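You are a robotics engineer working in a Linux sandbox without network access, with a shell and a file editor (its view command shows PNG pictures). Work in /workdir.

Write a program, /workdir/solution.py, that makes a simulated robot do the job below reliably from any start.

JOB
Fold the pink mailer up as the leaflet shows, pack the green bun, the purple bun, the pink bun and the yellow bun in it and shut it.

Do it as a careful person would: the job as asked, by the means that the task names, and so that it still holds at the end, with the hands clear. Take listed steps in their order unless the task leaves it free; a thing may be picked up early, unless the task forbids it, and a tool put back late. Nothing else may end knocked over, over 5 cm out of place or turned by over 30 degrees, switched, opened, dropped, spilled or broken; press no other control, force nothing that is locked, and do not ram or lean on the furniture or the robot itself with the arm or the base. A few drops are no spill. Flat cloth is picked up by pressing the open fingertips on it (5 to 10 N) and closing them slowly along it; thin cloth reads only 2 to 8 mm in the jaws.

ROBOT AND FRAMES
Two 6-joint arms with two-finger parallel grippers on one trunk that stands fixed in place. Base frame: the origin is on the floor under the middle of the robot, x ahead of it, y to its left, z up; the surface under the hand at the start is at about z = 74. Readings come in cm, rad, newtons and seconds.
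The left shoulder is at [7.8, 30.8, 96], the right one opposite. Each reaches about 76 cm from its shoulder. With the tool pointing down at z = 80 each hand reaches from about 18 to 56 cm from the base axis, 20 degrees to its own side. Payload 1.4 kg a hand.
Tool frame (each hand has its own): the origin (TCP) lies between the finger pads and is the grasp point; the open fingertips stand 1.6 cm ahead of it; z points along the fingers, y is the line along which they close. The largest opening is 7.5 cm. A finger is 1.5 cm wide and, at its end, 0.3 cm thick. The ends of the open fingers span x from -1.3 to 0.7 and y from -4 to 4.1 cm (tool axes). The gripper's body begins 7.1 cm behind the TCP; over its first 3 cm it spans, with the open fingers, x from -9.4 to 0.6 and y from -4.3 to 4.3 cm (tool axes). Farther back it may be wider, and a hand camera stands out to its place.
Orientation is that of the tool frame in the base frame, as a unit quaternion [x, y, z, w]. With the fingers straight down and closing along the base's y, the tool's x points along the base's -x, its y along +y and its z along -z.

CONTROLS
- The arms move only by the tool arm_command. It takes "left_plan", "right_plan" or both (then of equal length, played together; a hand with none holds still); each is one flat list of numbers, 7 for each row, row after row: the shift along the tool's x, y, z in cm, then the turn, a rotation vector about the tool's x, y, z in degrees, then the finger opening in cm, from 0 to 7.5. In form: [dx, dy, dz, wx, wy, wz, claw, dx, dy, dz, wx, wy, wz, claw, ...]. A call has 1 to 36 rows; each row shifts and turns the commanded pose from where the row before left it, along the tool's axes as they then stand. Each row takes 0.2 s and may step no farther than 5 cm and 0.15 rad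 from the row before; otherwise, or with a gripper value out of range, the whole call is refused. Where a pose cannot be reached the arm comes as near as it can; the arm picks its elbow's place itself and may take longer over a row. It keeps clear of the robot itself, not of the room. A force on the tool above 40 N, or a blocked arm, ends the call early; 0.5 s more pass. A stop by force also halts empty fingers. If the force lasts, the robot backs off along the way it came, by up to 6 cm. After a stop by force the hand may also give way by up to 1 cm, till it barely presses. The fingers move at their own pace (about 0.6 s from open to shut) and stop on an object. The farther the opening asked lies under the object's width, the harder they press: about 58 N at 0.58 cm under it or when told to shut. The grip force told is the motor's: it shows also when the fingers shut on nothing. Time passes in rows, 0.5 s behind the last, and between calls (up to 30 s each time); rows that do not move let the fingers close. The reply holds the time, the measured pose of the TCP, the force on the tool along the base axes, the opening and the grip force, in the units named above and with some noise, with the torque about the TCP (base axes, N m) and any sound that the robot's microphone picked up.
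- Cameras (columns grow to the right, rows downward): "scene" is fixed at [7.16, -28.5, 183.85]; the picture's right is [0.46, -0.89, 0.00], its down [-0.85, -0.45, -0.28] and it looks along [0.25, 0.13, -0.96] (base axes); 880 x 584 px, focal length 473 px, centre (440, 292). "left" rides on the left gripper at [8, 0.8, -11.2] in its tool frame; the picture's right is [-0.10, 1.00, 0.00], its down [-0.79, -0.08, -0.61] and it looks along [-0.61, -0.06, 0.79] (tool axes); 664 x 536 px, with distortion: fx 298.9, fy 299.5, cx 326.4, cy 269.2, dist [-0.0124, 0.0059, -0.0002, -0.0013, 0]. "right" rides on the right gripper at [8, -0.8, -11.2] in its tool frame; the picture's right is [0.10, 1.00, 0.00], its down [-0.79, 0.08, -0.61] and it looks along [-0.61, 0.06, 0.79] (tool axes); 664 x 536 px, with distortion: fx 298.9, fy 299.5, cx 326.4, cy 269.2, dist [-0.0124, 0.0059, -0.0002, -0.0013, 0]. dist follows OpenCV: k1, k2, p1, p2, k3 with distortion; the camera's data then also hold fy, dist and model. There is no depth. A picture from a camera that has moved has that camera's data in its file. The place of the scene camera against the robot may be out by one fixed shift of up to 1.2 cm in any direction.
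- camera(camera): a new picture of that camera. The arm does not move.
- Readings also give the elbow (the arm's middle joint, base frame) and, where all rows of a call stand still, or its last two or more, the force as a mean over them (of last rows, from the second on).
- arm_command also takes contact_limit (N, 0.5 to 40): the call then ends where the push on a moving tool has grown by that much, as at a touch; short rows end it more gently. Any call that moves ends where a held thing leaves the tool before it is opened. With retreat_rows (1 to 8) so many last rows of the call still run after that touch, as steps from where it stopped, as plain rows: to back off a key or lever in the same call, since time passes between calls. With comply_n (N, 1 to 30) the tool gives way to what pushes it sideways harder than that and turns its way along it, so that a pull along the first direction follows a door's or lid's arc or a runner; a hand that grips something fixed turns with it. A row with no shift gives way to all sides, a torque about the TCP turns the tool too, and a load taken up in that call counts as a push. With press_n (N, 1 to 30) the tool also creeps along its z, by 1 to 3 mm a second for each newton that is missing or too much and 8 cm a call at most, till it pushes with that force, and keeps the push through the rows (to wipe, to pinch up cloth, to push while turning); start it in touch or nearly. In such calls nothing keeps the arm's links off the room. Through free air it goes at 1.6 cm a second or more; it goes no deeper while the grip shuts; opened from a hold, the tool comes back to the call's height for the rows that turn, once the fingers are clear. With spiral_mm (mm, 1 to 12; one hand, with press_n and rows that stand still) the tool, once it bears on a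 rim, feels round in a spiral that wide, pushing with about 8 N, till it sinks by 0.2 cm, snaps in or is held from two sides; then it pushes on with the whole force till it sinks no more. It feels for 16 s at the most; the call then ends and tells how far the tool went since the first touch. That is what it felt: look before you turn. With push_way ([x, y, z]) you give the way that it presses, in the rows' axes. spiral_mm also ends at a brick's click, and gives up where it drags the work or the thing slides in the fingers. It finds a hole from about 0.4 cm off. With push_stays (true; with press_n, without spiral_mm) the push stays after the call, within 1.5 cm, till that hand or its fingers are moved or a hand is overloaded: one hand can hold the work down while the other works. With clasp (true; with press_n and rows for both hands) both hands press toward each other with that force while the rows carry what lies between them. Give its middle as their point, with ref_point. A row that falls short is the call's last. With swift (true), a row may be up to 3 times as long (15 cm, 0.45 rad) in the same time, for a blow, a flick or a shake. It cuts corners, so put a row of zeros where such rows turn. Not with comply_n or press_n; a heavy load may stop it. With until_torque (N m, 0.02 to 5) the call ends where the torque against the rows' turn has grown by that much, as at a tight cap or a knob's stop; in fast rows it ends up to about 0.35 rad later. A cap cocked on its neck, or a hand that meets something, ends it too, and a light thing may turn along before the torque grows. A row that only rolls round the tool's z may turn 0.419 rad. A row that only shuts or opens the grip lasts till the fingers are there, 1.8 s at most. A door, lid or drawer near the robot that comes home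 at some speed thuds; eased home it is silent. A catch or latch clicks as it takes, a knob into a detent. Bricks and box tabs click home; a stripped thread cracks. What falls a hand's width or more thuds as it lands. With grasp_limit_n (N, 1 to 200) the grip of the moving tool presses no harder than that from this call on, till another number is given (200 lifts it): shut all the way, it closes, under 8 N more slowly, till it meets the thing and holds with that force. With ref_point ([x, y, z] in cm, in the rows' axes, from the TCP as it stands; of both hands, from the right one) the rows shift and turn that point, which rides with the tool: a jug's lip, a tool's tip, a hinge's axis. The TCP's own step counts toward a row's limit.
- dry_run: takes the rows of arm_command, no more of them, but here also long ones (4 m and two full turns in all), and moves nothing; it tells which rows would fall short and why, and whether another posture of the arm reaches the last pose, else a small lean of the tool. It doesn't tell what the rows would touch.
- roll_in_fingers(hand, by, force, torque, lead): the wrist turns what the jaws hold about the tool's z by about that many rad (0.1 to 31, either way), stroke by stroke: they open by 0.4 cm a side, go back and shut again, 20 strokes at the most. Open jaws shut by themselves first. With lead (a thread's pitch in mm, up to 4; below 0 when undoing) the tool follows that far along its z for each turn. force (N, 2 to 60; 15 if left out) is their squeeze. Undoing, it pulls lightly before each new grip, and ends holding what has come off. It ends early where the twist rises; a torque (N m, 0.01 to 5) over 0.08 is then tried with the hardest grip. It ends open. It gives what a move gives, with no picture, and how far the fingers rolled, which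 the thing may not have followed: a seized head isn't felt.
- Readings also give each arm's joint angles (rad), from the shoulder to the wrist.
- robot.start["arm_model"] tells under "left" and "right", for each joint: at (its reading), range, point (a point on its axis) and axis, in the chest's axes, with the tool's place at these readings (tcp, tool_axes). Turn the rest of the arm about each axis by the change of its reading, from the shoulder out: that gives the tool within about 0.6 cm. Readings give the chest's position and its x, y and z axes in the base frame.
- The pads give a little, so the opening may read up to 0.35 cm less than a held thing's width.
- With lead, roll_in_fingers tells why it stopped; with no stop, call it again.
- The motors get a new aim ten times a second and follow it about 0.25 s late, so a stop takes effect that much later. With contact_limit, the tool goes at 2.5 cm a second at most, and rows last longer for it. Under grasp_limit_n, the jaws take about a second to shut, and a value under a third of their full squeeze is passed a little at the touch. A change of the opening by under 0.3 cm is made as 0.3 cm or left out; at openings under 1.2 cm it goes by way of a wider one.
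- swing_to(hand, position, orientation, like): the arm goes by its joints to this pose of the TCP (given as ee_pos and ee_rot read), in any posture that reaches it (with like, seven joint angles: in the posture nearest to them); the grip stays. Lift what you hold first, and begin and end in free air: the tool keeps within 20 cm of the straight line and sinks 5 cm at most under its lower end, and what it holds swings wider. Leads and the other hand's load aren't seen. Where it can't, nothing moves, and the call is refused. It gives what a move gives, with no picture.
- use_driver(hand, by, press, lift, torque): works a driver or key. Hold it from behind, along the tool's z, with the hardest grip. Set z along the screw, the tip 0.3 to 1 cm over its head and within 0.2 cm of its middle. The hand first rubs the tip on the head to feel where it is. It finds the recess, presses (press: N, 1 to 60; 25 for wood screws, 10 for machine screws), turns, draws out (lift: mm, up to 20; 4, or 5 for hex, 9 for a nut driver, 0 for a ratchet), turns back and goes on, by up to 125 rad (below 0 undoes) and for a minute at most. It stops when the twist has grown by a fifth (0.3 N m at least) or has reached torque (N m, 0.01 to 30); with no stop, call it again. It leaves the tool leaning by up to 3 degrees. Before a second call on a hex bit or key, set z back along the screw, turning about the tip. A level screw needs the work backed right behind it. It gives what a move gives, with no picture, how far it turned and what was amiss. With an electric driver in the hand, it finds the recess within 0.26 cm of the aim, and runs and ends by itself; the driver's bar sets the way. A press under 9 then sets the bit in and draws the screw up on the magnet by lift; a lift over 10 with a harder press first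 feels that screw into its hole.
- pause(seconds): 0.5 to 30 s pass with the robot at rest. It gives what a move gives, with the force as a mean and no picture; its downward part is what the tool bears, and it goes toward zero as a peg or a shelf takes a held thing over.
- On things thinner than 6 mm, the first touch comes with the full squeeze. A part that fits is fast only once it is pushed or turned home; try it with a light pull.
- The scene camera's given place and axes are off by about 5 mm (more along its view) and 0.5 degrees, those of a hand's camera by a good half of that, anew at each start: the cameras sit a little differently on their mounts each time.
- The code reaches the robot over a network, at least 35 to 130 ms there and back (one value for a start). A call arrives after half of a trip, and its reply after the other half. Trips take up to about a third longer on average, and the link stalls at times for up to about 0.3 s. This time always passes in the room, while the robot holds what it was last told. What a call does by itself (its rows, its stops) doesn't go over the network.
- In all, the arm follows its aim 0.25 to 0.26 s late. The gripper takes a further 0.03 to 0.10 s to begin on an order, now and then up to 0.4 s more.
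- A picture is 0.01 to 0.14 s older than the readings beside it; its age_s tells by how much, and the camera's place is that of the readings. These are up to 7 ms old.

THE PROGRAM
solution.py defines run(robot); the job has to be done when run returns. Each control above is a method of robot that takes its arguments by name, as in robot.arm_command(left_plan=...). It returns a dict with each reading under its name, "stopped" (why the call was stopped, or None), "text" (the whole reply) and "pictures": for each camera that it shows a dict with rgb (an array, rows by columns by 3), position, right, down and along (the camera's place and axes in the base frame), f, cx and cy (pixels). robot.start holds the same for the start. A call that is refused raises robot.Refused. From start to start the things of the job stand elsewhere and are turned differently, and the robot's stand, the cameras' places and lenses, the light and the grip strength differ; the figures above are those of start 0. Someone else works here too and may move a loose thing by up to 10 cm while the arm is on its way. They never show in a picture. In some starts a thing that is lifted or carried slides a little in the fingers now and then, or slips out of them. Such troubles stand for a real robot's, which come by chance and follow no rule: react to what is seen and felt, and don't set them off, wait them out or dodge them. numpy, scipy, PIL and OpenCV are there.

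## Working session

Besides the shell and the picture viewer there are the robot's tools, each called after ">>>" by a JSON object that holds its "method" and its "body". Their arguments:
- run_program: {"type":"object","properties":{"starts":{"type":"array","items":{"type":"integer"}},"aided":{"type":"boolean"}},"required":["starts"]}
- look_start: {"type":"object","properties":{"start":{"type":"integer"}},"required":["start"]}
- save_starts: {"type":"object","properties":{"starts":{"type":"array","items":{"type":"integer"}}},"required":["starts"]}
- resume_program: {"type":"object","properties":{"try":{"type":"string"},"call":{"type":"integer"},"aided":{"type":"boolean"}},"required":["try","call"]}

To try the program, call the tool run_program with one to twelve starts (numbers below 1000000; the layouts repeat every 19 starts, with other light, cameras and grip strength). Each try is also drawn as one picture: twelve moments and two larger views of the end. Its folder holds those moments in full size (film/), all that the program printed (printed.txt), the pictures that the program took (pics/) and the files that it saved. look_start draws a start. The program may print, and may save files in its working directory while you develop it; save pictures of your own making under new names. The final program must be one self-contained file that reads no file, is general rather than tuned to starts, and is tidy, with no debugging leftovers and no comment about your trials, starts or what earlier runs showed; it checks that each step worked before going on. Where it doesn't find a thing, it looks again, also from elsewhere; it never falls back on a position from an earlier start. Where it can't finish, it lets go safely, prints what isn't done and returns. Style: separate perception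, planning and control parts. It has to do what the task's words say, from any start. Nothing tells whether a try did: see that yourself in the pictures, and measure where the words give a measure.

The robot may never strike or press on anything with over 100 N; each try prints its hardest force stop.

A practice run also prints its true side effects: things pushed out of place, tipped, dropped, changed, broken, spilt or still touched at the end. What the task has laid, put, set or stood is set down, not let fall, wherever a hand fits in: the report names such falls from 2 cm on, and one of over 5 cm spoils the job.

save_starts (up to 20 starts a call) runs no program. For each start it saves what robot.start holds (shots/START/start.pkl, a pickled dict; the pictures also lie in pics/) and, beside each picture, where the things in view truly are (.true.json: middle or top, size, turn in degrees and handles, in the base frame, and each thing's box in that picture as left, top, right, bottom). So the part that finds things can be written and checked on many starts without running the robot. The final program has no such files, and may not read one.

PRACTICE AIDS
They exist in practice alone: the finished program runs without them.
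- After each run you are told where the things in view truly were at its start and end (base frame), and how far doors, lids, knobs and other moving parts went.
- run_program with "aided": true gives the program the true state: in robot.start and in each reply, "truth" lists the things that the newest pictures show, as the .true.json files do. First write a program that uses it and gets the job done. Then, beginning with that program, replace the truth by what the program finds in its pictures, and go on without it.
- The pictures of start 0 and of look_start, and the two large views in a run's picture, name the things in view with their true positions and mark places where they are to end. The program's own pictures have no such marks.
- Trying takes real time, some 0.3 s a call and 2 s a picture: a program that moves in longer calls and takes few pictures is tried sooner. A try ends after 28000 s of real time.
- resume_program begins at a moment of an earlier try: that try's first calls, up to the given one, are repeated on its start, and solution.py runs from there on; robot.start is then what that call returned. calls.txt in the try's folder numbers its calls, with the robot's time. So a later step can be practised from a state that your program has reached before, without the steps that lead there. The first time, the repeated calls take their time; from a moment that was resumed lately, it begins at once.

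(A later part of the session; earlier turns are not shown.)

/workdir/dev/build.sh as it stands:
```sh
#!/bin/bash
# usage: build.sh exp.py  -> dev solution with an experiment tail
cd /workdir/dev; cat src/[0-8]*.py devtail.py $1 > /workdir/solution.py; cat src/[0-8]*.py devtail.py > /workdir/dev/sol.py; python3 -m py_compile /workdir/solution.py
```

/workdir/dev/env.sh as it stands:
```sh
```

```bash
cd /workdir/dev; cat > lg.sh <<'EOF'
#!/bin/bash
# usage: lg.sh runprefix [from-regex] [to-regex]
d=${1:+$(ls -d /workdir/runs/$1* | tail -1)}; d=${d:-$(ls -d /workdir/runs/* | tail -1)}; echo $d
grep -v '^cal' $d/log.txt | awk -v a="${2:-.}" -v b="${3:-NEVERNEVER}" 'p&&$0~b{exit} $0~a{p=1} p' | sed -E 's/ (rbe|rfe|riw|row|rwt|lbe|lfe|liw|low|lwt|lo|lt|li|ro|rt|ri)=(8[6-9]|9[0-3])[0-9.]*//g; s/ [a-z]+=-?[01]\.[0-9]//g; s/np.float64\(([-0-9]*\.[0-9][0-9])[0-9]*\)/\1/g; s/ r [-0-9.]+ [-0-9.]+ [-0-9.]+ F/ F/' | cut -c1-${W:-200}
EOF
./lg.sh 067_start10 "## lock the left end 0" "## lock the left end 2" | grep -v "^stand"; ./lg.sh 067_start13 "rolled" "## lock the left end 1"; ./lg.sh 067_start0 "rolled" "## lock the left end 1"
```

```text
/workdir/runs/067_start10
## lock the left end 0
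t439 #284 led w 0.20 r p -5.2 -9.2 4.9 e 0.16 0.09 -0.13 F -1 -2 2 | (42.3 -1.7 -1) bw=69.7 fw=87.1 row=39.5
t441 #285 led w 0.20 r p -5.0 -9.0 4.9 e 0.29 0.30 -0.22 F 1 2 3 | (40.3 -3.2 11) bw=69.8 fw=87.0 row=39.5
t442 #286 led w 0.20 r p -5.2 -9.2 4.8 e 0.16 0.14 0.10 F -1 -2 12 | (40.3 -3.2 11) bw=69.8 fw=87.4 row=39.5
t446 #288 see l 39.01 -3.16 11.1 moved [0.2  0.18 0.46] share 0.65/207 f=86 b=70 lo=41 ro=39 | (40.3 -3.2 11) fw=87.5 row=39.5
t449 #290 pinch 0.20 l p 9.5 15.4 11.9 e 0.03 0.02 0.24 F -1 0 1 | (40.3 -3.2 11) fw=87.5 row=39.5
t451 #291 led w 0.20 l p 4.1 15.4 12.5 e 0.08 -0.01 0.19 F 0 4 3 | (40.3 -3.2 11) fw=87.4 llw=5.2 low=40.6 row=39.5
t456 #293 led w 0.20 l p 6.1 15.5 12.6 e 0.05 0.08 0.26 F -1 -0 -0 | (40.4 -3.2 11) fw=87.7 llw=2.3 low=40.6 row=39.5
t461 #296 see l 38.69 -2.97 10.2 moved [-0.28  0.24 -0.89] share 0.67/262 f=90 b=80 lo=41 ro=40 | (40.4 -3.2 11) bw=80.4 fw=87.4 row=39.4
t462 #297 led w 0.20 r p -5.1 -9.3 4.9 e 0.20 0.01 -0.16 F -0 -3 4 | (40.3 -3.1 10) bw=79.9 fw=87.5 row=39.4
t464 #298 led w 0.20 r p -5.2 -9.3 4.9 e 0.15 -0.03 -0.22 F -1 -1 2 | (40.6 -2.2 3) bw=78.9 fw=87.5 row=39.4
t465 #299 led w 0.20 r p -5.2 -9.3 4.8 e 0.17 0.05 0.07 F -2 -1 12 | (40.5 -2.1 3) bw=78.7 fw=87.5 row=39.4
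t468 #301 see l 39.20 -1.82 3.1 moved [ 0.33  0.18 -0.17] share 0.68/142 f=91 b=79 lo=41 rbe=94 ro=38 | (40.5 -2.1 3) fw=87.6 low=40.5 row=39.4
t479 #304 rolled w 2.62 l p -1.2 11.6 3.1 e 0.29 -0.17 0.14 F 1 -0 2 | (40.6 -2.1 3) fw=87.5 liw=94.6 lwt=68.3 row=39.4
t482 #306 squeezed w 0.85 l p -1.2 12.4 2.9 e 0.27 -0.09 0.06 F 0 1 3 | (40.6 -2.1 3) fw=87.5 liw=111.6 lwt=68.4 row=39.4
t486 #308 drag 0.6 w 0.88 g 8 l p -1.5 12.5 3.9 e -0.01 -0.02 0.27 F -5 2 10 | (40.6 -2.1 3) fw=87.5 liw=117.7 lwt=62.0 row=39.4
t488 #309 drag 0.9 w 0.88 g 8 l p -1.5 12.5 3.7 e 0.00 -0.06 0.35 F -4 2 13 | (40.6 -2.1 3) fw=87.5 liw=117.5 lwt=62.2 row=39.3
t489 #310 drag 1.2 w 0.92 g 8 l p -1.5 12.4 3.4 e 0.05 -0.07 0.42 F -3 2 12 | (40.6 -2.1 3) fw=87.5 liw=117.3 lwt=62.4 row=39.3
t490 #311 drag 1.5 w 0.92 g 9 l p -1.4 12.5 3.2 e 0.16 0.03 0.46 F -3 2 13 | (40.6 -2.1 3) fw=87.5 liw=117.0 lwt=62.7 row=39.3
t491 #312 drag 1.8 w 0.92 g 9 l p -1.3 12.5 2.9 e 0.24 0.00 0.46 F -3 1 14 | (40.6 -2.1 3) fw=87.5 liw=116.8 lwt=62.9 row=39.3
t492 #313 drag 2.1 w 0.92 g 9 l p -1.2 12.5 2.6 e 0.29 -0.00 0.51 F -2 2 14 | (40.6 -2.1 3) fw=87.5 liw=116.6 lwt=63.1 row=39.3
t494 #314 drag 2.4 w 0.92 g 9 l p -1.2 12.6 2.4 e 0.35 0.05 0.55 F -4 2 14 | (40.6 -2.1 3) fw=87.5 liw=116.4 lwt=63.4 row=39.3
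t498 #316 drag 0.6 w 0.85 g 32 l p -1.6 12.4 3.8 e -0.04 -0.09 0.19 F -0 1 10 | (40.6 -2.1 3) fw=87.5 liw=119.6 lwt=60.0 row=39.3
t499 #317 drag 0.9 w 0.85 g 32 l p -1.5 12.5 3.7 e 0.02 0.00 0.41 F -8 4 18 | (40.6 -2.1 3) fw=87.5 liw=119.2 lwt=60.4 row=39.3
t500 #318 drag 1.2 w 0.85 g 32 l p -1.5 12.6 3.7 e 0.03 0.06 0.68 F -6 2 23 | (40.6 -2.1 3) fw=87.5 liw=118.9 lwt=60.7 row=39.3
t501 #319 drag 1.5 w 0.85 g 31 l p -1.6 12.6 3.4 e -0.03 0.13 0.73 F -8 3 28 | (40.6 -2.1 3) fw=87.5 liw=118.6 lwt=61.1 row=39.3
t503 #320 drag 1.8 w 0.85 g 32 l p -1.6 12.7 3.3 e -0.10 0.16 0.84 F -11 4 33 | (40.6 -2.1 3) fw=87.4 liw=118.3 lwt=61.4 row=39.3
t507 #322 drag 0.6 w 0.95 g 1 l p -1.6 12.4 3.7 e -0.04 -0.09 0.05 F -0 1 2 | (40.6 -2.1 3) fw=87.5 liw=118.5 lwt=60.8 row=39.3
t508 #323 drag 0.9 w 0.95 g 1 l p -1.5 12.5 3.4 e 0.04 -0.02 0.09 F 0 0 2 | (40.6 -2.1 3) fw=87.5 liw=118.5 lwt=60.9 row=39.3
t509 #324 drag 1.2 w 0.95 g 1 l p -1.4 12.5 3.0 e 0.07 -0.02 0.01 F -1 -1 3 | (40.6 -2.1 3) fw=87.5 liw=118.5 lwt=60.9 row=39.3
t511 #325 drag 1.5 w 0.95 g 1 l p -1.4 12.5 2.8 e 0.10 0.01 0.12 F -1 -0 2 | (40.6 -2.1 3) fw=87.5 liw=118.5 lwt=61.0 row=39.3
t512 #326 drag 1.8 w 0.95 g 1 l p -1.4 12.4 2.5 e 0.10 -0.06 0.11 F 0 1 3 | (40.6 -2.1 3) fw=87.5 liw=118.5 lwt=61.0 row=39.3
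t513 #327 drag 2.1 w 0.95 g 1 l p -1.4 12.4 2.3 e 0.07 -0.08 0.19 F -1 1 3 | (40.6 -2.1 3) fw=87.4 liw=116.8 lwt=62.8 row=39.3
t514 #328 drag 2.4 w 0.95 g 1 l p -1.4 12.5 2.0 e 0.10 -0.02 0.18 F -2 2 9 | (40.6 -2.1 3) fw=87.4 liw=117.7 lwt=62.0 row=39.3
t522 #335 pressed False l p -0.6 12.0 8.2 e -0.44 -0.32 0.61 F -4 0 1 | (43.1 -2.7 -3 tilt1) fw=85.6 liw=124.1 lwt=48.7 row=39.2
XX Setback('the tab of the left end did not click') lock_end:2088
## lock the left end 1
t527 #339 see s 40.04 0.83 1.0 moved [ 0.98  2.61 -2.09] share 0.41/186 f=91 b=79 t=-3 rw=-5 ro=38 | (41.8 -1.4 2) fw=77.6 liw=73.8 lwt=36.6 row=38.8
t532 #344 see lrs 40.03 -0.97 2.1 moved [-0.04 -1.8   1.13] share 0.44/753 f=91 b=79 t=-3 lw=3 ro=39 | (41.8 -1.4 2) liw=73.8 low=51.1 lwt=36.6 row=38.8
t535 #346 see r 39.37 -1.61 6.0 moved [-0.69 -0.61  3.89] share 0.45/84 f=91 b=79 l=-9 t=-4 lw=3 rfe=98 rbe=94 ro=38 | (41.8 -1.4 2) bw=77.8 fw=77.6 row=38.8
t539 #349 pinch 0.20 r p -5.1 -9.3 5.0 e 0.05 0.02 -0.05 F -1 -0 1 | (40.8 -1.1 6) bw=75.6 fw=90.1 row=38.7
t541 #350 led w 0.20 r p -5.0 -9.2 5.0 e 0.10 0.12 -0.15 F -1 0 1 | (40.7 -2.8 9) bw=75.5 fw=90.1 row=38.7
t542 #351 led w 0.20 r p -5.1 -9.3 4.9 e 0.04 -0.01 0.12 F -3 2 10 | (40.7 -2.9 9) bw=75.5 fw=90.2 row=38.7
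t545 #353 see l 39.61 -6.77 8.9 moved [-0.32 -3.28 -0.21] share 0.38/183 f=91 b=79 l=-5 rfe=100 rbe=94 rw=-6 ro=34 | (40.7 -2.9 9) fw=90.3 liw=73.8 lwt=36.5 row=38.6
XX Setback('the mailer was not made out') lock_end:2081 straighten:2027 take:1755 observe:1716
/workdir/runs/067_start13
t483 #312 rolled w 2.60 l p -1.1 11.6 3.1 e 0.43 -0.16 0.22 F 1 0 2 | (39.1 -3.2 4) bw=78.6 fw=87.3 liw=97.3 lwt=65.2 row=39.6
t485 #314 squeezed w 0.86 l p -1.1 12.3 3.0 e 0.37 -0.20 0.16 F 1 0 2 | (39.1 -3.2 4) bw=79.1 fw=87.2 liw=115.0 lwt=64.8 row=39.6
t490 #316 drag 0.6 w 0.89 g 8 l p -1.4 12.4 4.0 e 0.16 -0.10 0.38 F -1 1 7 | (39.1 -3.2 4) bw=79.3 fw=87.3 liw=119.3 lwt=60.3 row=39.6
t491 #317 drag 0.9 w 0.90 g 8 l p -1.3 12.4 3.7 e 0.20 -0.09 0.43 F -2 1 8 | (39.1 -3.2 4) bw=79.3 fw=87.3 liw=119.0 lwt=60.6 row=39.6
t492 #318 drag 1.2 w 0.90 g 7 l p -1.3 12.4 3.5 e 0.23 -0.14 0.45 F -3 1 8 | (39.1 -3.2 4) bw=79.3 fw=87.3 liw=118.8 lwt=60.8 row=39.6
t493 #319 drag 1.5 w 0.90 g 8 l p -1.2 12.4 3.2 e 0.30 -0.12 0.48 F -2 0 9 | (39.1 -3.2 4) bw=79.4 fw=87.3 liw=118.7 lwt=60.9 row=39.6
t495 #320 drag 1.8 w 0.91 g 8 l p -1.2 12.4 2.9 e 0.34 -0.14 0.50 F -2 2 10 | (39.1 -3.2 4) bw=79.4 fw=87.3 liw=118.7 lwt=61.0 row=39.6
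t496 #321 drag 2.1 w 0.90 g 8 l p -1.1 12.3 2.6 e 0.39 -0.17 0.52 F -2 1 9 | (39.1 -3.2 4) bw=79.4 fw=87.3 liw=118.6 lwt=61.0 row=39.6
t497 #322 drag 2.4 w 0.90 g 8 l p -1.1 12.3 2.4 e 0.41 -0.17 0.55 F -0 0 10 | (39.1 -3.2 4) bw=79.5 fw=87.3 liw=118.6 lwt=61.1 row=39.6
  !! call 323 ['stopped in row 8 (left hand): the held thing left the tool; the commanded pose is now the measured one']
t503 #325 drag 0.6 w 0.82 g 43 l p -1.4 12.4 4.1 e 0.09 -0.12 0.49 F -4 1 13 | (39.0 -3.2 4) bw=79.5 fw=87.3 liw=120.6 lwt=59.0 row=39.6
t504 #326 drag 0.9 w 0.82 g 42 l p -1.4 12.5 4.0 e 0.14 -0.01 0.70 F -4 2 20 | (39.0 -3.2 4) bw=79.5 fw=87.3 liw=120.1 lwt=59.5 row=39.6
t505 #327 drag 1.2 w 0.82 g 43 l p -1.4 12.6 3.9 e 0.14 0.06 0.84 F -8 2 28 | (39.0 -3.2 4) bw=79.5 fw=87.3 liw=119.7 lwt=59.9 row=39.6
t506 #328 drag 1.5 w 0.82 g 43 l p -1.5 12.7 3.6 e 0.06 0.14 0.85 F -8 3 31 | (39.0 -3.2 4) bw=79.6 fw=87.3 liw=119.4 lwt=60.2 row=39.6
  !! call 329 ['stopped in row 7 (left hand): the held thing left the tool; the commanded pose is now the measured one']
t511 #331 drag 0.6 w 0.93 g 3 l p -1.4 12.5 3.9 e 0.10 -0.03 0.27 F -1 -1 4 | (39.0 -3.2 4) bw=79.6 fw=87.4 liw=119.3 lwt=60.0 row=39.6
t512 #332 drag 0.9 w 0.92 g 3 l p -1.4 12.4 3.5 e 0.11 -0.09 0.20 F -1 -0 4 | (39.0 -3.2 4) bw=79.6 fw=87.4 liw=119.1 lwt=60.3 row=39.6
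t513 #333 drag 1.2 w 0.92 g 2 l p -1.4 12.5 3.2 e 0.15 -0.05 0.16 F -1 -1 4 | (39.0 -3.2 4) bw=79.6 fw=87.4 liw=119.0 lwt=60.5 row=39.6
t515 #334 drag 1.5 w 0.92 g 2 l p -1.4 12.4 2.9 e 0.16 -0.07 0.15 F -0 1 3 | (39.0 -3.2 4) bw=79.6 fw=87.4 liw=118.9 lwt=60.7 row=39.6
t516 #335 drag 1.8 w 0.92 g 2 l p -1.3 12.5 2.5 e 0.17 -0.05 0.13 F -1 1 3 | (39.0 -3.2 4) bw=79.6 fw=87.4 liw=118.9 lwt=60.7 row=39.6
t517 #336 drag 2.1 w 0.92 g 2 l p -1.4 12.4 2.3 e 0.15 -0.09 0.17 F -0 -1 3 | (39.0 -3.2 4) bw=79.6 fw=87.4 liw=118.8 lwt=60.8 row=39.6
t518 #337 drag 2.4 w 0.92 g 2 l p -1.3 12.4 2.0 e 0.21 -0.10 0.21 F -0 0 2 | (39.0 -3.2 4) bw=79.7 fw=87.4 liw=118.9 lwt=60.7 row=39.6
t526 #344 pressed False l p -0.4 11.7 8.0 e -0.20 -0.65 0.38 F -5 -0 2 | (41.7 -4.2 -1 tilt3) bw=79.1 fw=86.5 liw=122.8 lwt=52.9 row=39.5
XX Setback('the tab of the left end did not click') lock_end:2088
/workdir/runs/067_start0
t448 #283 rolled w 2.38 l p -1.2 11.6 3.3 e 0.34 -0.14 0.42 F 1 0 3 | (40.2 -0.9 2) fw=87.8 liw=98.2 lwt=65.6 row=38.7
t451 #285 squeezed w 0.86 l p -1.1 12.4 3.1 e 0.37 -0.14 0.29 F -1 1 5 | (40.2 -0.9 2) fw=87.8 liw=118.1 lwt=61.6 row=38.7
  !! call 286 ['stopped in row 6 (left hand): the held thing left the tool; the commanded pose is now the measured one']
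t456 #288 drag 0.6 w 0.93 g 3 l p -1.4 12.4 4.0 e 0.13 -0.12 0.44 F -1 1 4 | (40.1 -0.9 3) fw=87.9 liw=119.5 lwt=59.4 row=38.7
t457 #289 drag 0.9 w 0.93 g 3 l p -1.3 12.4 3.7 e 0.18 -0.12 0.43 F -1 -0 3 | (40.1 -0.9 3) fw=87.9 liw=119.4 lwt=59.8 row=38.7
t459 #290 drag 1.2 w 0.93 g 2 l p -1.3 12.4 3.4 e 0.23 -0.09 0.37 F -0 0 4 | (40.1 -0.9 3) fw=87.9 liw=119.3 lwt=60.0 row=38.7
t460 #291 drag 1.5 w 0.91 g 3 l p -1.2 12.5 3.1 e 0.32 -0.04 0.39 F -1 -1 4 | (40.1 -0.9 3) fw=87.9 liw=119.3 lwt=60.2 row=38.7
t461 #292 drag 1.8 w 0.91 g 2 l p -1.2 12.5 2.8 e 0.37 -0.05 0.39 F -1 -0 3 | (40.1 -0.9 3) fw=87.9 liw=119.3 lwt=60.2 row=38.7
t462 #293 drag 2.1 w 0.91 g 2 l p -1.1 12.5 2.6 e 0.39 -0.03 0.48 F 0 0 3 | (40.1 -0.9 3) fw=87.9 liw=119.1 lwt=60.5 row=38.7
t463 #294 drag 2.4 w 0.91 g 2 l p -1.1 12.5 2.2 e 0.42 -0.06 0.37 F -1 0 2 | (40.1 -0.9 3) fw=87.9 liw=119.1 lwt=60.5 row=38.7
t468 #296 drag 0.6 w 0.84 g 27 l p -1.3 12.4 4.0 e 0.21 -0.10 0.36 F -0 0 4 | (40.1 -0.9 3) fw=88.2 liw=120.7 lwt=58.8 row=38.7
t469 #297 drag 0.9 w 0.86 g 27 l p -1.3 12.5 3.9 e 0.21 -0.06 0.61 F -3 1 12 | (40.1 -0.9 3) fw=88.1 liw=120.4 lwt=59.1 row=38.7
t470 #298 drag 1.2 w 0.86 g 27 l p -1.3 12.5 3.8 e 0.25 0.02 0.81 F -6 2 23 | (40.1 -0.9 3) fw=88.1 liw=119.7 lwt=59.8 row=38.7
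t472 #299 drag 1.5 w 0.86 g 28 l p -1.3 12.6 3.6 e 0.20 0.06 0.92 F -9 3 30 | (40.1 -0.9 3) fw=88.1 liw=119.2 lwt=60.4 row=38.7
t473 #300 drag 1.8 w 0.86 g 28 l p -1.4 12.6 3.5 e 0.11 0.11 1.04 F -10 2 29 | (40.1 -0.9 3) fw=88.0 liw=118.9 lwt=60.7 row=38.7
  !! call 301 ['stopped in row 3 (left hand): the force on the tool passed its limit at 41 N (the readings are from after the stop); the commanded pose is now the measured one']
XX Setback('the arm was stopped: stopped in row 3 (left hand): the force on the tool passed its limit at 41 N (the readings are from after the stop); the commanded pose is now the measured one') lock_
```

```bash
cd /workdir; ls; ls dev dev/src; wc dev/src/*; cat env.sh build.sh lg.sh
```

```text
__pycache__
dev
pics
runs
shots
solution.py
start0
dev:
__pycache__
build.sh
cal1.py
cal2.py
cal3.py
cal4.py
devtail.py
e1.py
e10.py
e2.py
e3.py
e4.py
e5.py
e6.py
e7.py
e8.py
e9.py
env.sh
ex1.py
ex2.py
ex3.py
ex4.py
fake.py
fit2_011_start10.pkl
fit2_011_start13.pkl
fit_011_start10.pkl
fit_011_start13.pkl
flat.py
fz.py
kin.py
layouts.pkl
lg.sh
mont.py
sol.py
src
util.py
vis.py
x1.py
x_full.py
x_pack.py
xlib.py

dev/src:
00_geometry.py
10_arm.py
20_mailer.py
30_vision.py
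32_track.py
33_things.py
34_buns.py
35_room.py
37_plan.py
38_planbuns.py
40_control.py
50_hands.py
60_fold.py
70_pack.py
75_shut.py
80_job.py
   116    383   2662 dev/src/00_geometry.py
   120    661   5072 dev/src/10_arm.py
   140    839   6572 dev/src/20_mailer.py
   176   1156   9107 dev/src/30_vision.py
   198   1349  11285 dev/src/32_track.py
    51    352   2660 dev/src/33_things.py
    83    671   5224 dev/src/34_buns.py
   168   1063   8124 dev/src/35_room.py
   288   1991  14658 dev/src/37_plan.py
    83    669   4306 dev/src/38_planbuns.py
   159    916   8167 dev/src/40_control.py
   250   1288  12136 dev/src/50_hands.py
   261   1482  13929 dev/src/60_fold.py
   139    661   6504 dev/src/70_pack.py
    70    314   3467 dev/src/75_shut.py
    81    379   3386 dev/src/80_job.py
  2383  14174 117259 totalcat: env.sh: No such file or directory
cat: build.sh: No such file or directory
cat: lg.sh: No such file or directory
```

```bash
cd /workdir; cat dev/src/60_fold.py
```

```text
class WallFolder(Hands):
    """Raises the front and back walls and folds their ears in."""
    LIFT, PEAK = 72.0, 138.0
    REST = {"back": 78.0, "front": 82.0}

    def draw_blank(self):
        """Slide the flat blank under the fingertips to the middle of the table."""
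        here = self.mailer.pose
        hand = hand_for(here)
        self.park(OTHER[hand])
        poses = pressing_poses(hand, self.mailer, [(3, 0), (0, 0)], [0])
        self.hold_down(hand, self.world.best_pose(hand, poses, 7.0, None, touching=True)[1], 7.0)
        stand = self.world.best_stand("right", (34, 0, 0), lambda pose: self.world.stand_score(self.mailer.moved(pose)))
        self.rig.move(hand, stand @ inverse(here) @ self.rig.goal(hand), step=1.2, swing=3)
        self.mailer = self.mailer.moved(stand)
        self.lift_off(hand)
        self.stand_by(hand)
        self.observe(CAMERAS)

    def poke(self, hand):
        """Rub the back ear's edge up with one pad, till the ear stays off the table."""
        rig, ear, reach = self.rig, hand + " back ear", 4.75
        self.go(hand, poke_pose(hand, self.mailer, reach + 0.8, 2.5), POKE_WIDTH)
        self.observe([hand])
        table = rig.touch_down(hand, poke_pose(hand, self.mailer, reach + 0.8, 0.0))
        show(self, hand, "table %.2f" % table)  # DEV
        path = [(reach + 0.8, -0.1), (reach - 1.3, -0.1), (reach - 1.3, -0.1)]
        path += [(reach * cosd(a) - 1.3, reach * sind(a)) for a in (3, 6, 10, 15, 20, 25, 30, 35, 40, 42, 42, 42)]
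        rig.move(hand, [poke_pose(hand, self.mailer, out, table + up) for out, up in path], step=0.6)
        show(self, hand, "poked")  # DEV
        rig.move(hand, poke_pose(hand, self.mailer, reach + 1.5, 4.0), step=1.5)
        self.observe([hand], [(ear, np.arange(0, 40, 2.0))])
        self.expect(ear, 7)

    def lift_back_wall(self):
        """Raise the back wall and the lid by an ear. Returns the grip, which goes on holding it."""
        rig, world = self.rig, self.world
        if max(plan_scoop(world, h)[0] for h in HANDS) < 0.5:
            self.draw_blank()
        _, hand, hold = max(plan_scoop(world, h) for h in HANDS)
        note("scoop", hand, _)  # DEV
        grip, helper = scoop_grip(hand), OTHER[hand]
        self.hold_down(helper, hold, 4.0)
        self.poke(hand)
        beside, around = scoop_poses(grip, self.mailer)
        self.go(hand, shift(0, 0, 2) @ beside, SCOOP_WIDTH)
        rig.move(hand, [beside, around], step=1.2)
        self.pinch(grip)
        self.mailer = self.mailer.folded({grip.panel: SCOOP_ANGLE})
        self.lift_off(helper)
        self.stand_by(helper)
        self.carry(grip, (34, -4, 0), lambda m: world.held_score(grip, lift_states(grip, m, self.LIFT)))
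        self.lead(grip, lift_states(grip, self.mailer, self.LIFT), press=0.1)
        rig.wait(5)
        self.lead(grip, [self.mailer.folded({"back": rest_after(self.LIFT), grip.panel: 35})])
        return grip

    def change_hands(self, first):
        """Pass the back wall to the other hand, whose ear is still flat. Returns its grip."""
        world, second = self.world, ear_grip(OTHER[first.hand], "back")

        def score(m):
            raised = m.folded({"back": 58})
            return min(world.held_score(first, [m, raised]),
                       world.held_score(second, [raised] + between(raised, m.folded({"back": 120}), 3), 4.0))

        self.carry(first, (35, -6, 8), score)
        self.lead(first, [self.mailer.folded({"back": 60})], press=0.1)
        self.take(second, scans=[("back", np.arange(45, 66, 3.0))])
        self.let_go(first.hand)
        self.mailer = self.mailer.folded({first.panel: min(24, self.mailer.angles[first.panel])})
        self.stand_by(first.hand)
        return second

    def crease(self, grip, wish):
        """Hold a wall bent well past upright, and ease it back to where it rests."""
        wall = HINGES[grip.panel][0]
        self.lead(grip, [self.mailer.folded({wall: 75})], press=0.1)
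        self.carry(grip, wish, lambda m: self.world.held_score(grip, [m] + crease_states(grip, m, self.PEAK + 4)))
        states = crease_states(grip, self.mailer, self.PEAK + 4)
        self.lead(grip, states, press=0.15)
        self.rig.look(OTHER[grip.hand])  # DEV
        show(self, grip.hand, "peak")  # DEV
        self.rig.wait(8)
        self.lead(grip, states[-2:0:-1] + [self.mailer.folded({wall: self.REST[wall], grip.panel: 0})])

    def take_front_wall(self, back_grip):
        """One hand tips the front off the table, and the other takes the front wall by its ear."""
        world, grip = self.world, ear_grip(OTHER[back_grip.hand], "front", 40)

        def tipped(m):
            return m.folded({"base": 24, "back": m.angles["back"] - 9})

        def score(m):
            held = tipped(m).folded({"base": 20, "front": 14})
            return min(world.held_score(back_grip, [tipped(m), m], 4.0),
                       world.held_score(grip, [held, m.folded({"front": 55}), m.folded({"front": 106})], 4.0))

        self.carry(back_grip, (36, -8, -22), score)
        rest = self.mailer.angles["back"]
        self.lead(back_grip, [tipped(self.mailer)], press=0.05)
        self.take(grip, bend=[("base", -4), ("front", 14)], scans=[("base", np.arange(14, 30, 2.0))], cameras=["scene"])
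        self.let_go(back_grip.hand)
        self.stand_by(back_grip.hand)
        self.lead(grip, [self.mailer.folded({"base": 0, "front": 55, "back": rest - 2})])
        return grip

    def raise_walls(self):
        angles, grip = self.mailer.angles, None
        if angles["back"] < 64:
            first = self.lift_back_wall() if angles["back"] < 25 else self.take_best(map(scoop_grip, HANDS))
            grip = self.change_hands(first)
            self.crease(grip, (37, 0, 0))
            save(self, "back")  # DEV
        if angles["front"] < 70:
            if angles["front"] < 35:
                grip = self.take_front_wall(grip or self.take_best([ear_grip(h, "back") for h in HANDS]))
            else:
                self.release_all()
                grip = self.take_best([ear_grip(h, "front", 40) for h in HANDS])
            self.crease(grip, (36, 8, 10))
        if grip:
            self.carry(grip, (38, 0, 0), lambda m: self.world.held_score(grip, [m], 4.0))
            self.let_go(grip.hand)
            self.stand_by(grip.hand)
            self.observe(CAMERAS, [("back", np.arange(50, 100, 3.0)), ("front", np.arange(50, 100, 3.0))])
        self.expect("back", 64)
        self.expect("front", 70)

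    def push_flap(self, grip, kind, wish, peak=152):
        """Push an ear or a wing round with the shut fingertips. Both arms yield to its spring, so the aim is led on as they do."""
        rig, hand = self.rig, OTHER[grip.hand]
        flap = hand + " " + kind
        stops = ((-20, 4), (-20, 0), (62, 5), (peak, 0))
        self.present(grip, lambda m: [push_pose(hand, m, kind, a) @ shift(0, 0, -back) for a, back in stops], wish)
        self.go(hand, push_pose(hand, self.mailer, kind, self.mailer.angles[flap] - 20) @ shift(0, 0, -4), 0.0)
        self.observe([hand])
        first, held, extra = self.mailer.angles[flap] - 20, rig.at(grip.hand), np.zeros(3)
        rig.follow(hand, [(push_pose(hand, self.mailer, kind, first) @ shift(0, 0, -back), 0.0) for back in (4, 0)])
        for angle in [*np.linspace(first, peak, int((peak - first) / 18) + 2)[1:], peak]:
            axes = self.mailer.folded({flap: angle}).frame(flap)[:3, :3]
            goal = push_pose(hand, self.mailer, kind, angle, np.interp(angle, (0, 50, 110, peak), (0, 0.7, 0.7, 0.4)))
            rig.follow(hand, [(shift(*axes @ extra) @ goal, 0.0)])
            yielded = (rig.at(grip.hand) @ inverse(held) @ goal - goal)[:3, 3] * (1, 1, 0)
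            extra += axes.T @ (goal[:3, 3] + yielded - rig.at(hand)[:3, 3])
            extra *= min(1.0, 3.5 / np.linalg.norm(extra))
        rig.look(hand)  # DEV
        show(self, hand, "push %.0f extra %s yield %s" % (angle, extra, yielded))  # DEV
        rig.wait(5)
        rows = [(push_pose(hand, self.mailer, kind, a), 0.0) for a in np.linspace(peak, 62, 9)]
        rig.follow(hand, rows + [(rows[-1][0] @ shift(0, 0, -5), 0.0)], step=1.5, swing=7)
        self.mailer = self.mailer.folded({flap: rest_after(peak)})
        self.stand_by(hand)
        self.observe([hand], [(flap, np.arange(10, 112, 3.0))])

    def fold_ear(self, side, wall):
        ear = "%s %s ear" % (side, wall)
        if self.mailer.angles[ear] < 72:
            self.push_flap(self.steady(OTHER[side]), wall + " ear", (37, 0, 0))
        self.expect(ear, 72)


class EndFolder(Hands):
    """Raises the end walls and rolls them over the ears."""

    def raise_end(self, hand):
        """Tip the mailer so that this hand gets under its end flap, and push that flap upright."""
        rig, outer = self.rig, hand + " outer"
        if self.mailer.angles[outer] > 25:
            return
        grip = self.steady(OTHER[hand])
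        self.present(grip, lambda m: [end_push_row(hand, m, 4, 0, 4.4, 60, -3.0)[0] @ shift(0, 0, -4),
                                      end_push_row(hand, m, 80, 30, 4.4, 60)[0]], (39, 0, 0))
        flat = self.mailer
        self.lead(grip, [flat.folded({"base": 18})])
        under = end_push_row(hand, flat, 4, 0, 4.4, 60, -3.0)[0]
        self.go(hand, under @ shift(0, 0, -4), 0.0)
        self.observe([hand], [("base", np.arange(10, 24, 2.0))])
        rig.move(hand, under, step=1.5)
        rig.follow(hand, [end_push_row(hand, flat, 18, 4, 4.4, 60, -3.0)])
        self.lead(grip, [flat], press=0.3)
        show(self, hand, "under")  # DEV
        rig.follow(hand, [end_push_row(hand, flat, a, a / 3, 4.4, 60, -3.0 + a / 32) for a in (30, 45, 60, 80)])
        rows = [end_push_row(hand, flat, a, a / 4, 4.4, 60) for a in (60, 38)]
        rig.follow(hand, rows + [(rows[-1][0] @ shift(0, 0, -4), 0.0)], step=1.5)
        self.mailer = end_state(hand, flat, 42, 10)
        self.stand_by(hand)
        self.observe([hand], [(outer, np.arange(0, 62, 3.0))])
        self.expect(outer, 25)

    def straighten(self, holder):
        """Pull the back wall upright by the lid's wing."""
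        grip = wing_grip(OTHER[holder.hand])
        self.present(holder, lambda m: [grip.pose(m) @ shift(0, 0, -4), grip.pose(m.folded({"back": 92}))])
        self.take(grip)
        self.lead(grip, [self.mailer.folded({"back": 92, "lid": 3, grip.panel: 5})])
        self.rig.wait(3)
        self.lead(grip, [self.mailer.folded({"back": 85, "lid": 0, grip.panel: 2})])
        self.let_go(grip.hand)
        self.stand_by(grip.hand)
        self.observe([grip.hand], [("back", np.arange(66, 93, 2.0))])

    def roll_end(self, hand):
        """Push the end flap up, and roll its inner wall over between the fingers till the tab stands at its slot."""
        rig = self.rig
        outer = self.mailer.angles[hand + " outer"] - 8
        self.go(hand, end_push_row(hand, self.mailer, outer, 10, 4.4, 60)[0] @ shift(0, 0, -3), 0.0)
        self.observe([hand])
        rig.follow(hand, [end_push_row(hand, self.mailer, a, a / 3, 4.4, 60) for a in np.linspace(outer, 78, 4)])
        rig.follow(hand, [roll_row(hand, self.mailer, *a) for a in ROLL], step=0.7)
        rig.look(hand)  # DEV
        show(self, hand, "rolled w %.2f" % rig.width(hand))  # DEV
        rig.move(hand, roll_row(hand, self.mailer, 90, 180, 4.9)[0], 0.0, step=0.2, rest=5, holding=False, grasp_limit_n=35)
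        rig.look(hand)  # DEV
        show(self, hand, "squeezed w %.2f" % rig.width(hand))  # DEV
        if not 0.6 < rig.width(hand) < 1.15:
            raise Setback("the inner wall did not come home")

    def drag_tab_home(self, hand, opening):
        """Slide the fingers down the doubled wall, which draws its tab into the slot. Returns whether it clicked."""
        rig, clicked = self.rig, False
        top = shift(0, 0, 1.4) @ roll_row(hand, self.mailer, 90, 180, 4.9)[0]
        rig.play({hand: [(rig.goal(hand), 1.7)] * 2 + rig.rows(hand, top, 1.7, rest=1) + [(top, opening)] * 4}, holding=False, grasp_limit_n=200)
        free = rig.force(hand)[2]
        for depth in np.arange(0.6, 2.5, 0.3):
            rig.move(hand, shift(0, 0, -depth) @ top, step=0.25, rest=1, holding=False)
            show(self, hand, "drag %.1f w %.2f g %.0f" % (depth, rig.width(hand), rig.state[hand + "_grasp_force"]))  # DEV
            clicked = rig.heard("click")
            if clicked or rig.force(hand)[2] > min(33, free + 31):
                break
        return clicked

    def press_top(self, hand):
        """Press on the rolled wall's top. Returns whether it clicked."""
        rig = self.rig
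        self.let_go(hand, 2.2, 7)
        rig.move(hand, seat_pose(hand, self.mailer, 7.8), 0.0, rest=2, holding=False)
        rig.settle(hand)
        rig.move(hand, seat_pose(hand, self.mailer, 5.9), step=0.5, rest=1)
        clicked = rig.heard("click")
        rig.look(hand)  # DEV
        show(self, hand, "pressed %s" % clicked)  # DEV
        rig.nudge(hand, (0, 0, 3.5))
        return clicked

    def lock_end(self, hand):
        grip = self.steady(OTHER[hand])
        if self.mailer.angles["back"] < 80:
            self.straighten(grip)
        self.present(grip, lambda m: [end_push_row(hand, m, 35, 10, 4.4, 60)[0] @ shift(0, 0, -4),
                                      roll_row(hand, m, 84, 55, 4.4)[0], roll_row(hand, m, 90, 180, 5)[0]], (39, -2, 3))
        self.roll_end(hand)
        clicked = any(self.drag_tab_home(hand, opening) for opening in (0.9, 0.82, 0.95))
        self.mailer = end_state(hand, self.mailer, 90, 180)
        if not self.press_top(hand) and not clicked:
            raise Setback("the tab of the %s end did not click" % hand)
        self.mailer = self.mailer.folded({name: 89 if name in ("front", "back") else 90 for name in self.mailer.locked()})
        self.stand_by(hand)
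        self.observe([hand, "scene"])
```

```bash
cd /workdir; cat dev/src/50_hands.py
```

```text
# ======================================================================== the job

def parked(hand):
    return place((27, 42 * SIDE[hand], 99), upright(hand))


class Hands:
    """Looking, and moving about among the things."""

    def __init__(self, robot):
        self.rig = Rig(robot)
        self.world = World(self.rig.cal)
        self.idle, self.grips = set(HANDS), {}

    @property
    def mailer(self):
        return self.world.mailer

    @mailer.setter
    def mailer(self, mailer):
        self.world.mailer = mailer

    def survey(self):
        """Find the flat blank, the leaflet and the table's edge in the scene picture."""
        rig, world = self.rig, self.world
        rig.play({h: rig.rows(h, parked(h), 7.5, step=4) for h in HANDS})
        rig.scene_pose = None
        scene = rig.look("scene")
        blank, _ = search_blank([scene])
        if blank is None:
            raise Setback("the mailer was not found")
        rig.card_colour["scene"] = scene.card_colour()
        scene.classify(rig.card_colour["scene"])
        for _ in range(2):
            fit = Fit([scene], Mailer(blank), {}, place_spread=(3, 3, 5))
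            blank, scene.pose = fit.mailer.pose, fit.cameras[0]
        self.mailer, rig.scene_pose = fit.mailer, scene.pose
        world.leaflet = leaflet_dots(find_leaflet([scene])[0])
        world.table_edge, world.table_sides = find_table([scene])
        note("survey", pose3(blank), fit.share(), "leaflet", world.leaflet[[0, 432]], "edge", world.table_edge)  # DEV

    def calibrate(self):
        """Look at the flat blank from several postures to learn each arm's errors."""
        rig, blank = self.rig, self.mailer.pose
        x, y = np.clip(blank[:2, 3], (30, -14), (38, 14))
        postures = [((2, 16, 22), (0.1, -0.1), 10), ((2, 16, 10), (0.0, -0.1), 90), ((-2, 12, 8), (0.1, -0.7), 85),
                    ((9, 14, 9), (0.5, -0.4), 30), ((3, 24, 8), (-0.2, 0.1), 0), ((3, 14, 9), (-0.1, -0.5), 0),
                    ((8, 18, 12), (0.2, 0.0), 50)]
        seen = {h: [] for h in HANDS}
        rig.cal.update({h: Calibration(h, rig.cal[h].nominal_mount) for h in HANDS})
        for (dx, dy, dz), (lean_x, lean_y), roll in postures:
            plans = {}
            for h in HANDS:
                s = SIDE[h]
                attitude = aim((lean_x, s * lean_y, -1), (-cosd(roll), s * sind(roll), 0))
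                plans[h] = rig.rows(h, place((x + dx, y + s * dy, TABLE + dz), attitude), step=4, swing=8)
            rig.play(plans)
            for h in HANDS:
                view = rig.look(h)
                camera, covariance, share = fit_camera_to_blank(view, blank, len(rig.cal[h].views) < 3)
                note("cal", h, share, untwist(inverse(view.pose) @ camera))  # DEV
                if share > 0.55:
                    rig.cal[h].add(view.read, camera, covariance)
                    seen[h].append(view)
        rig.play({h: rig.rows(h, [shift(0, 0, 6) @ rig.goal(h), parked(h)], step=4) for h in HANDS})
        self.observe(["scene"])
        moved, self.mailer = untwist(inverse(blank) @ self.mailer.pose), Mailer(blank)
        note("blank moved", moved)  # DEV
        if np.linalg.norm(moved[:2]) > 0.4 or abs(moved[5]) > 1:
            raise Setback("the mailer was moved")
        for h in HANDS:
            cal = rig.cal[h]
            if len(seen[h]) < 4:
                raise Setback("the %s camera did not make out the flat mailer" % h)
            rig.card_colour[h] = np.median([view.card_colour() for view in seen[h]], axis=0)
            tips = find_fingertips(seen[h], cal.mount())
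            if tips is not None:
                cal.fingertips = (FINGERTIPS, tips)
                cal.solve()
            note("x", cal.x)  # DEV

    def other_arm(self, hand):
        other = OTHER[hand]
        return self.world.arm(other, self.rig.goal(other), self.rig.opening[other])

    def go(self, hand, pose, opening=None, load=0.0):
        """Move to a pose by a free way, with a load of this radius."""
        rig, cal = self.rig, self.rig.cal[hand]
        opening = rig.opening[hand] if opening is None else opening
        self.idle.discard(hand)
        self.make_room(hand, [pose])
        room = Room(cal, np.vstack([self.mailer.dots(), self.world.things()]), self.other_arm(hand), load)
        begin, end = cal.joints_for(rig.goal(hand)), cal.joints_for(pose)
        begin = arm_joints(hand, rig.read(hand)) if begin is None else begin
        way = None if joint_margin(end) < 1 else room.route(begin, end, BUN if load else max(opening, rig.opening[hand]))
        if way is None:
            note("no way", hand, joint_margin(end), end is not None and room.gaps(end, opening), room.gaps(begin, opening))  # DEV
            raise Setback("no free way for the %s hand" % hand)
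        rig.play({hand: rig.route_rows(hand, way, opening)}, holding=bool(load))
        rig.retrim(hand)

    def stand_by(self, hand):
        """Take the hand out of the way, to where its camera sees the mailer."""
        poses = watch_poses(hand, apply(self.mailer.pose, (0, 6 * SIDE[hand], 3)))
        self.go(hand, self.world.best_pose(hand, poses, 3.0, self.other_arm(hand))[1], 3.0)
        self.idle.add(hand)

    def park(self, hand):
        self.go(hand, parked(hand))
        self.idle.add(hand)

    def make_room(self, hand, poses, states=()):
        """Park the other hand if it stands by where this one, or the mailer, is about to pass."""
        other = OTHER[hand]
        if other in self.idle:
            balls = self.other_arm(hand)
            arms = [arm for arm in (self.world.arm(hand, pose, 7.5) for pose in poses) if arm is not None]
            if min([gap_to_balls(*balls, *arm) - 1.5 for arm in arms] + [gap_to_balls(*balls, m.dots()[::3]) for m in states] + [9]) < 2.0:
                self.park(other)

    def observe(self, cameras, scans=(), loose=2.0):
        """Bring the model up to date from new pictures. `scans` names creases with the angles that they may have."""
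        views = [self.rig.look(camera) for camera in cameras]
        spreads = {name: 0.5 if name.endswith(("top", "inner", "outer")) and abs(angle) < 1 else loose
                   for name, angle in self.mailer.angles.items() if name not in self.mailer.locked()}
        spreads["base"] = 4.0 if self.mailer.angles["base"] > 3 else 0.1
        spreads.update({name: 8.0 for name, _ in scans})
        fit = self.fit(views, self.mailer, spreads, scans)
        if fit.share()[0] < 0.55:
            found = self.fit(views, search_mailer(views, self.mailer), spreads, scans)
            fit = max(fit, found, key=lambda f: f.support.sum())
        report(self, views, fit)  # DEV
        if fit.share()[0] < 0.4:
            raise Setback("the mailer was not made out")
        self.mailer = fit.mailer
        return fit

    @staticmethod
    def fit(views, mailer, spreads, scans):
        for _ in range(2):
            for name, angles in scans:
                mailer = mailer.folded({name: scan_crease(views, mailer, name, angles)[0]})
            fit = Fit(views, mailer, spreads)
            mailer = fit.mailer
        return fit

    def hold_down(self, hand, pose, width):
        """Press the open fingertips on the flat card."""
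        self.go(hand, shift(0, 0, 2.5) @ pose, width)
        higher = self.rig.touch_down(hand, pose)
        self.rig.move(hand, shift(0, 0, higher - 0.7) @ pose)
        show(self, hand, "hold %.2f" % higher)  # DEV

    def lift_off(self, hand):
        self.rig.nudge(hand, (0, 0, 3.5))

    def pinch(self, grip):
        """Shut the fingers on a flap."""
        hand = grip.hand
        self.rig.move(hand, self.rig.goal(hand), 0.0, rest=3, grasp_limit_n=200)
        show(self, hand, "pinch %.2f" % self.rig.width(hand))  # DEV
        if not 0.08 < self.rig.width(hand) < 0.7:
            raise Setback("the %s hand missed a flap" % hand)
        self.grips[hand] = grip

    def take(self, grip, opening=3.0, back=4.0, bend=(), scans=(), cameras=()):
        """Take hold of a flap that stands free. Shutting the fingers changes the creases by `bend`."""
        def held():
            return self.mailer.folded({name: self.mailer.angles[name] + by for name, by in bend})

        hand = grip.hand
        self.go(hand, grip.pose(held()) @ shift(0, 0, -back), opening)
        self.observe([hand, *cameras], scans)
        self.rig.move(hand, [grip.pose(held()) @ shift(0, 0, -back), grip.pose(held())], step=1.5)
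        self.rig.settle(hand, 0.25)
        self.pinch(grip)
        self.mailer = held()
        return grip

    def take_best(self, grips):
        """Take whichever of these holds has the most room."""
        return self.take(max(grips, key=lambda grip: self.world.held_score(grip, [self.mailer], 4.0)))

    def let_go(self, hand, opening=3.0, back=4.0):
        pose = self.rig.goal(hand)
        self.grips.pop(hand, None)
        self.rig.play({hand: [(pose, opening)] * 2 + self.rig.rows(hand, pose @ shift(0, 0, -back), opening, step=1.5)}, holding=False)

    def lead(self, grip, states, press=0.0, pace=1.0):
        """Lead the held flap through these states of the mailer."""
        path = [self.mailer]
        for state in states:
            change = untwist(inverse(grip.pose(path[-1])) @ grip.pose(state))
            path += between(path[-1], state, int(max(np.linalg.norm(change[:3]) / 1.5, np.linalg.norm(change[3:]) / 5) / pace) + 1)
        poses = [shift(0, 0, -press) @ grip.pose(m) for m in path[1:]]
        self.make_room(grip.hand, poses[::-2], path[::-2])
        self.rig.move(grip.hand, poses)
        self.mailer = path[-1]
        show(self, grip.hand, "led w %.2f" % self.rig.width(grip.hand))  # DEV
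        if self.rig.width(grip.hand) < 0.08:
            raise Setback("a flap slipped from the %s hand" % grip.hand)

    def carry(self, grip, wish, score):
        """Slide the mailer, with its creases at rest, to the best place near the wished one, or else near where it is."""
        rig, hand, here = self.rig, grip.hand, self.mailer.pose
        wish = wish or (here[0, 3], -SIDE[hand] * here[1, 3], -SIDE[hand] * yaw_of(here))
        stand = self.world.best_stand(hand, wish, lambda pose: score(self.mailer.moved(pose)))
        held = inverse(rig.at(hand)) @ here
        self.lead(grip, [self.mailer.moved(stand)], press=-0.1)
        there = rig.at(hand) @ held
        self.mailer = self.mailer.moved(on_table(*there[:2, 3], yaw_of(there)))

    def steady(self, hand, *how):
        """Hold the mailer by its front wall, with the other hand out of the way."""
        grip = wall_grip(hand, *how)
        if hand in self.grips and np.allclose(self.grips[hand].local, grip.local):
            return self.grips[hand]
        self.release_all()
        return self.take(grip, 2.6, 4.5)

    def present(self, grip, poses, wish=None, folds=({},), staying=True, own_poses=lambda mailer: []):
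        """Bring the mailer to where the other hand reaches `poses(mailer)` well, and hold it down or leave it there."""
        world = self.world

        def score(m):
            held = grip.pose(m)
            own = [held, held @ shift(0, 0, -5)] + own_poses(m)
            return min(world.stand_score(m), *(world.reach_score(grip.hand, m.folded(f), own) for f in folds),
                       world.reach_score(OTHER[grip.hand], m, poses(m), world.arm(grip.hand, held, 0.0) if staying else None))

        if not self.mailer.locked():
            self.lead(grip, [self.mailer.folded({"front": 88})])
        self.carry(grip, wish, score)
        if staying:
            self.lead(grip, [self.mailer], press=0.3)
        else:
            self.release_all()
            self.observe(CAMERAS)

    def release_all(self):
        for grip in list(self.grips.values()):
            self.lead(grip, [self.mailer])
            self.let_go(grip.hand, 2.2, 4.5)
            self.stand_by(grip.hand)

    def expect(self, crease, least):
        if self.mailer.angles[crease] < least:
            raise Setback("the crease of the %s stands at only %.0f degrees" % (crease, self.mailer.angles[crease]))
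```

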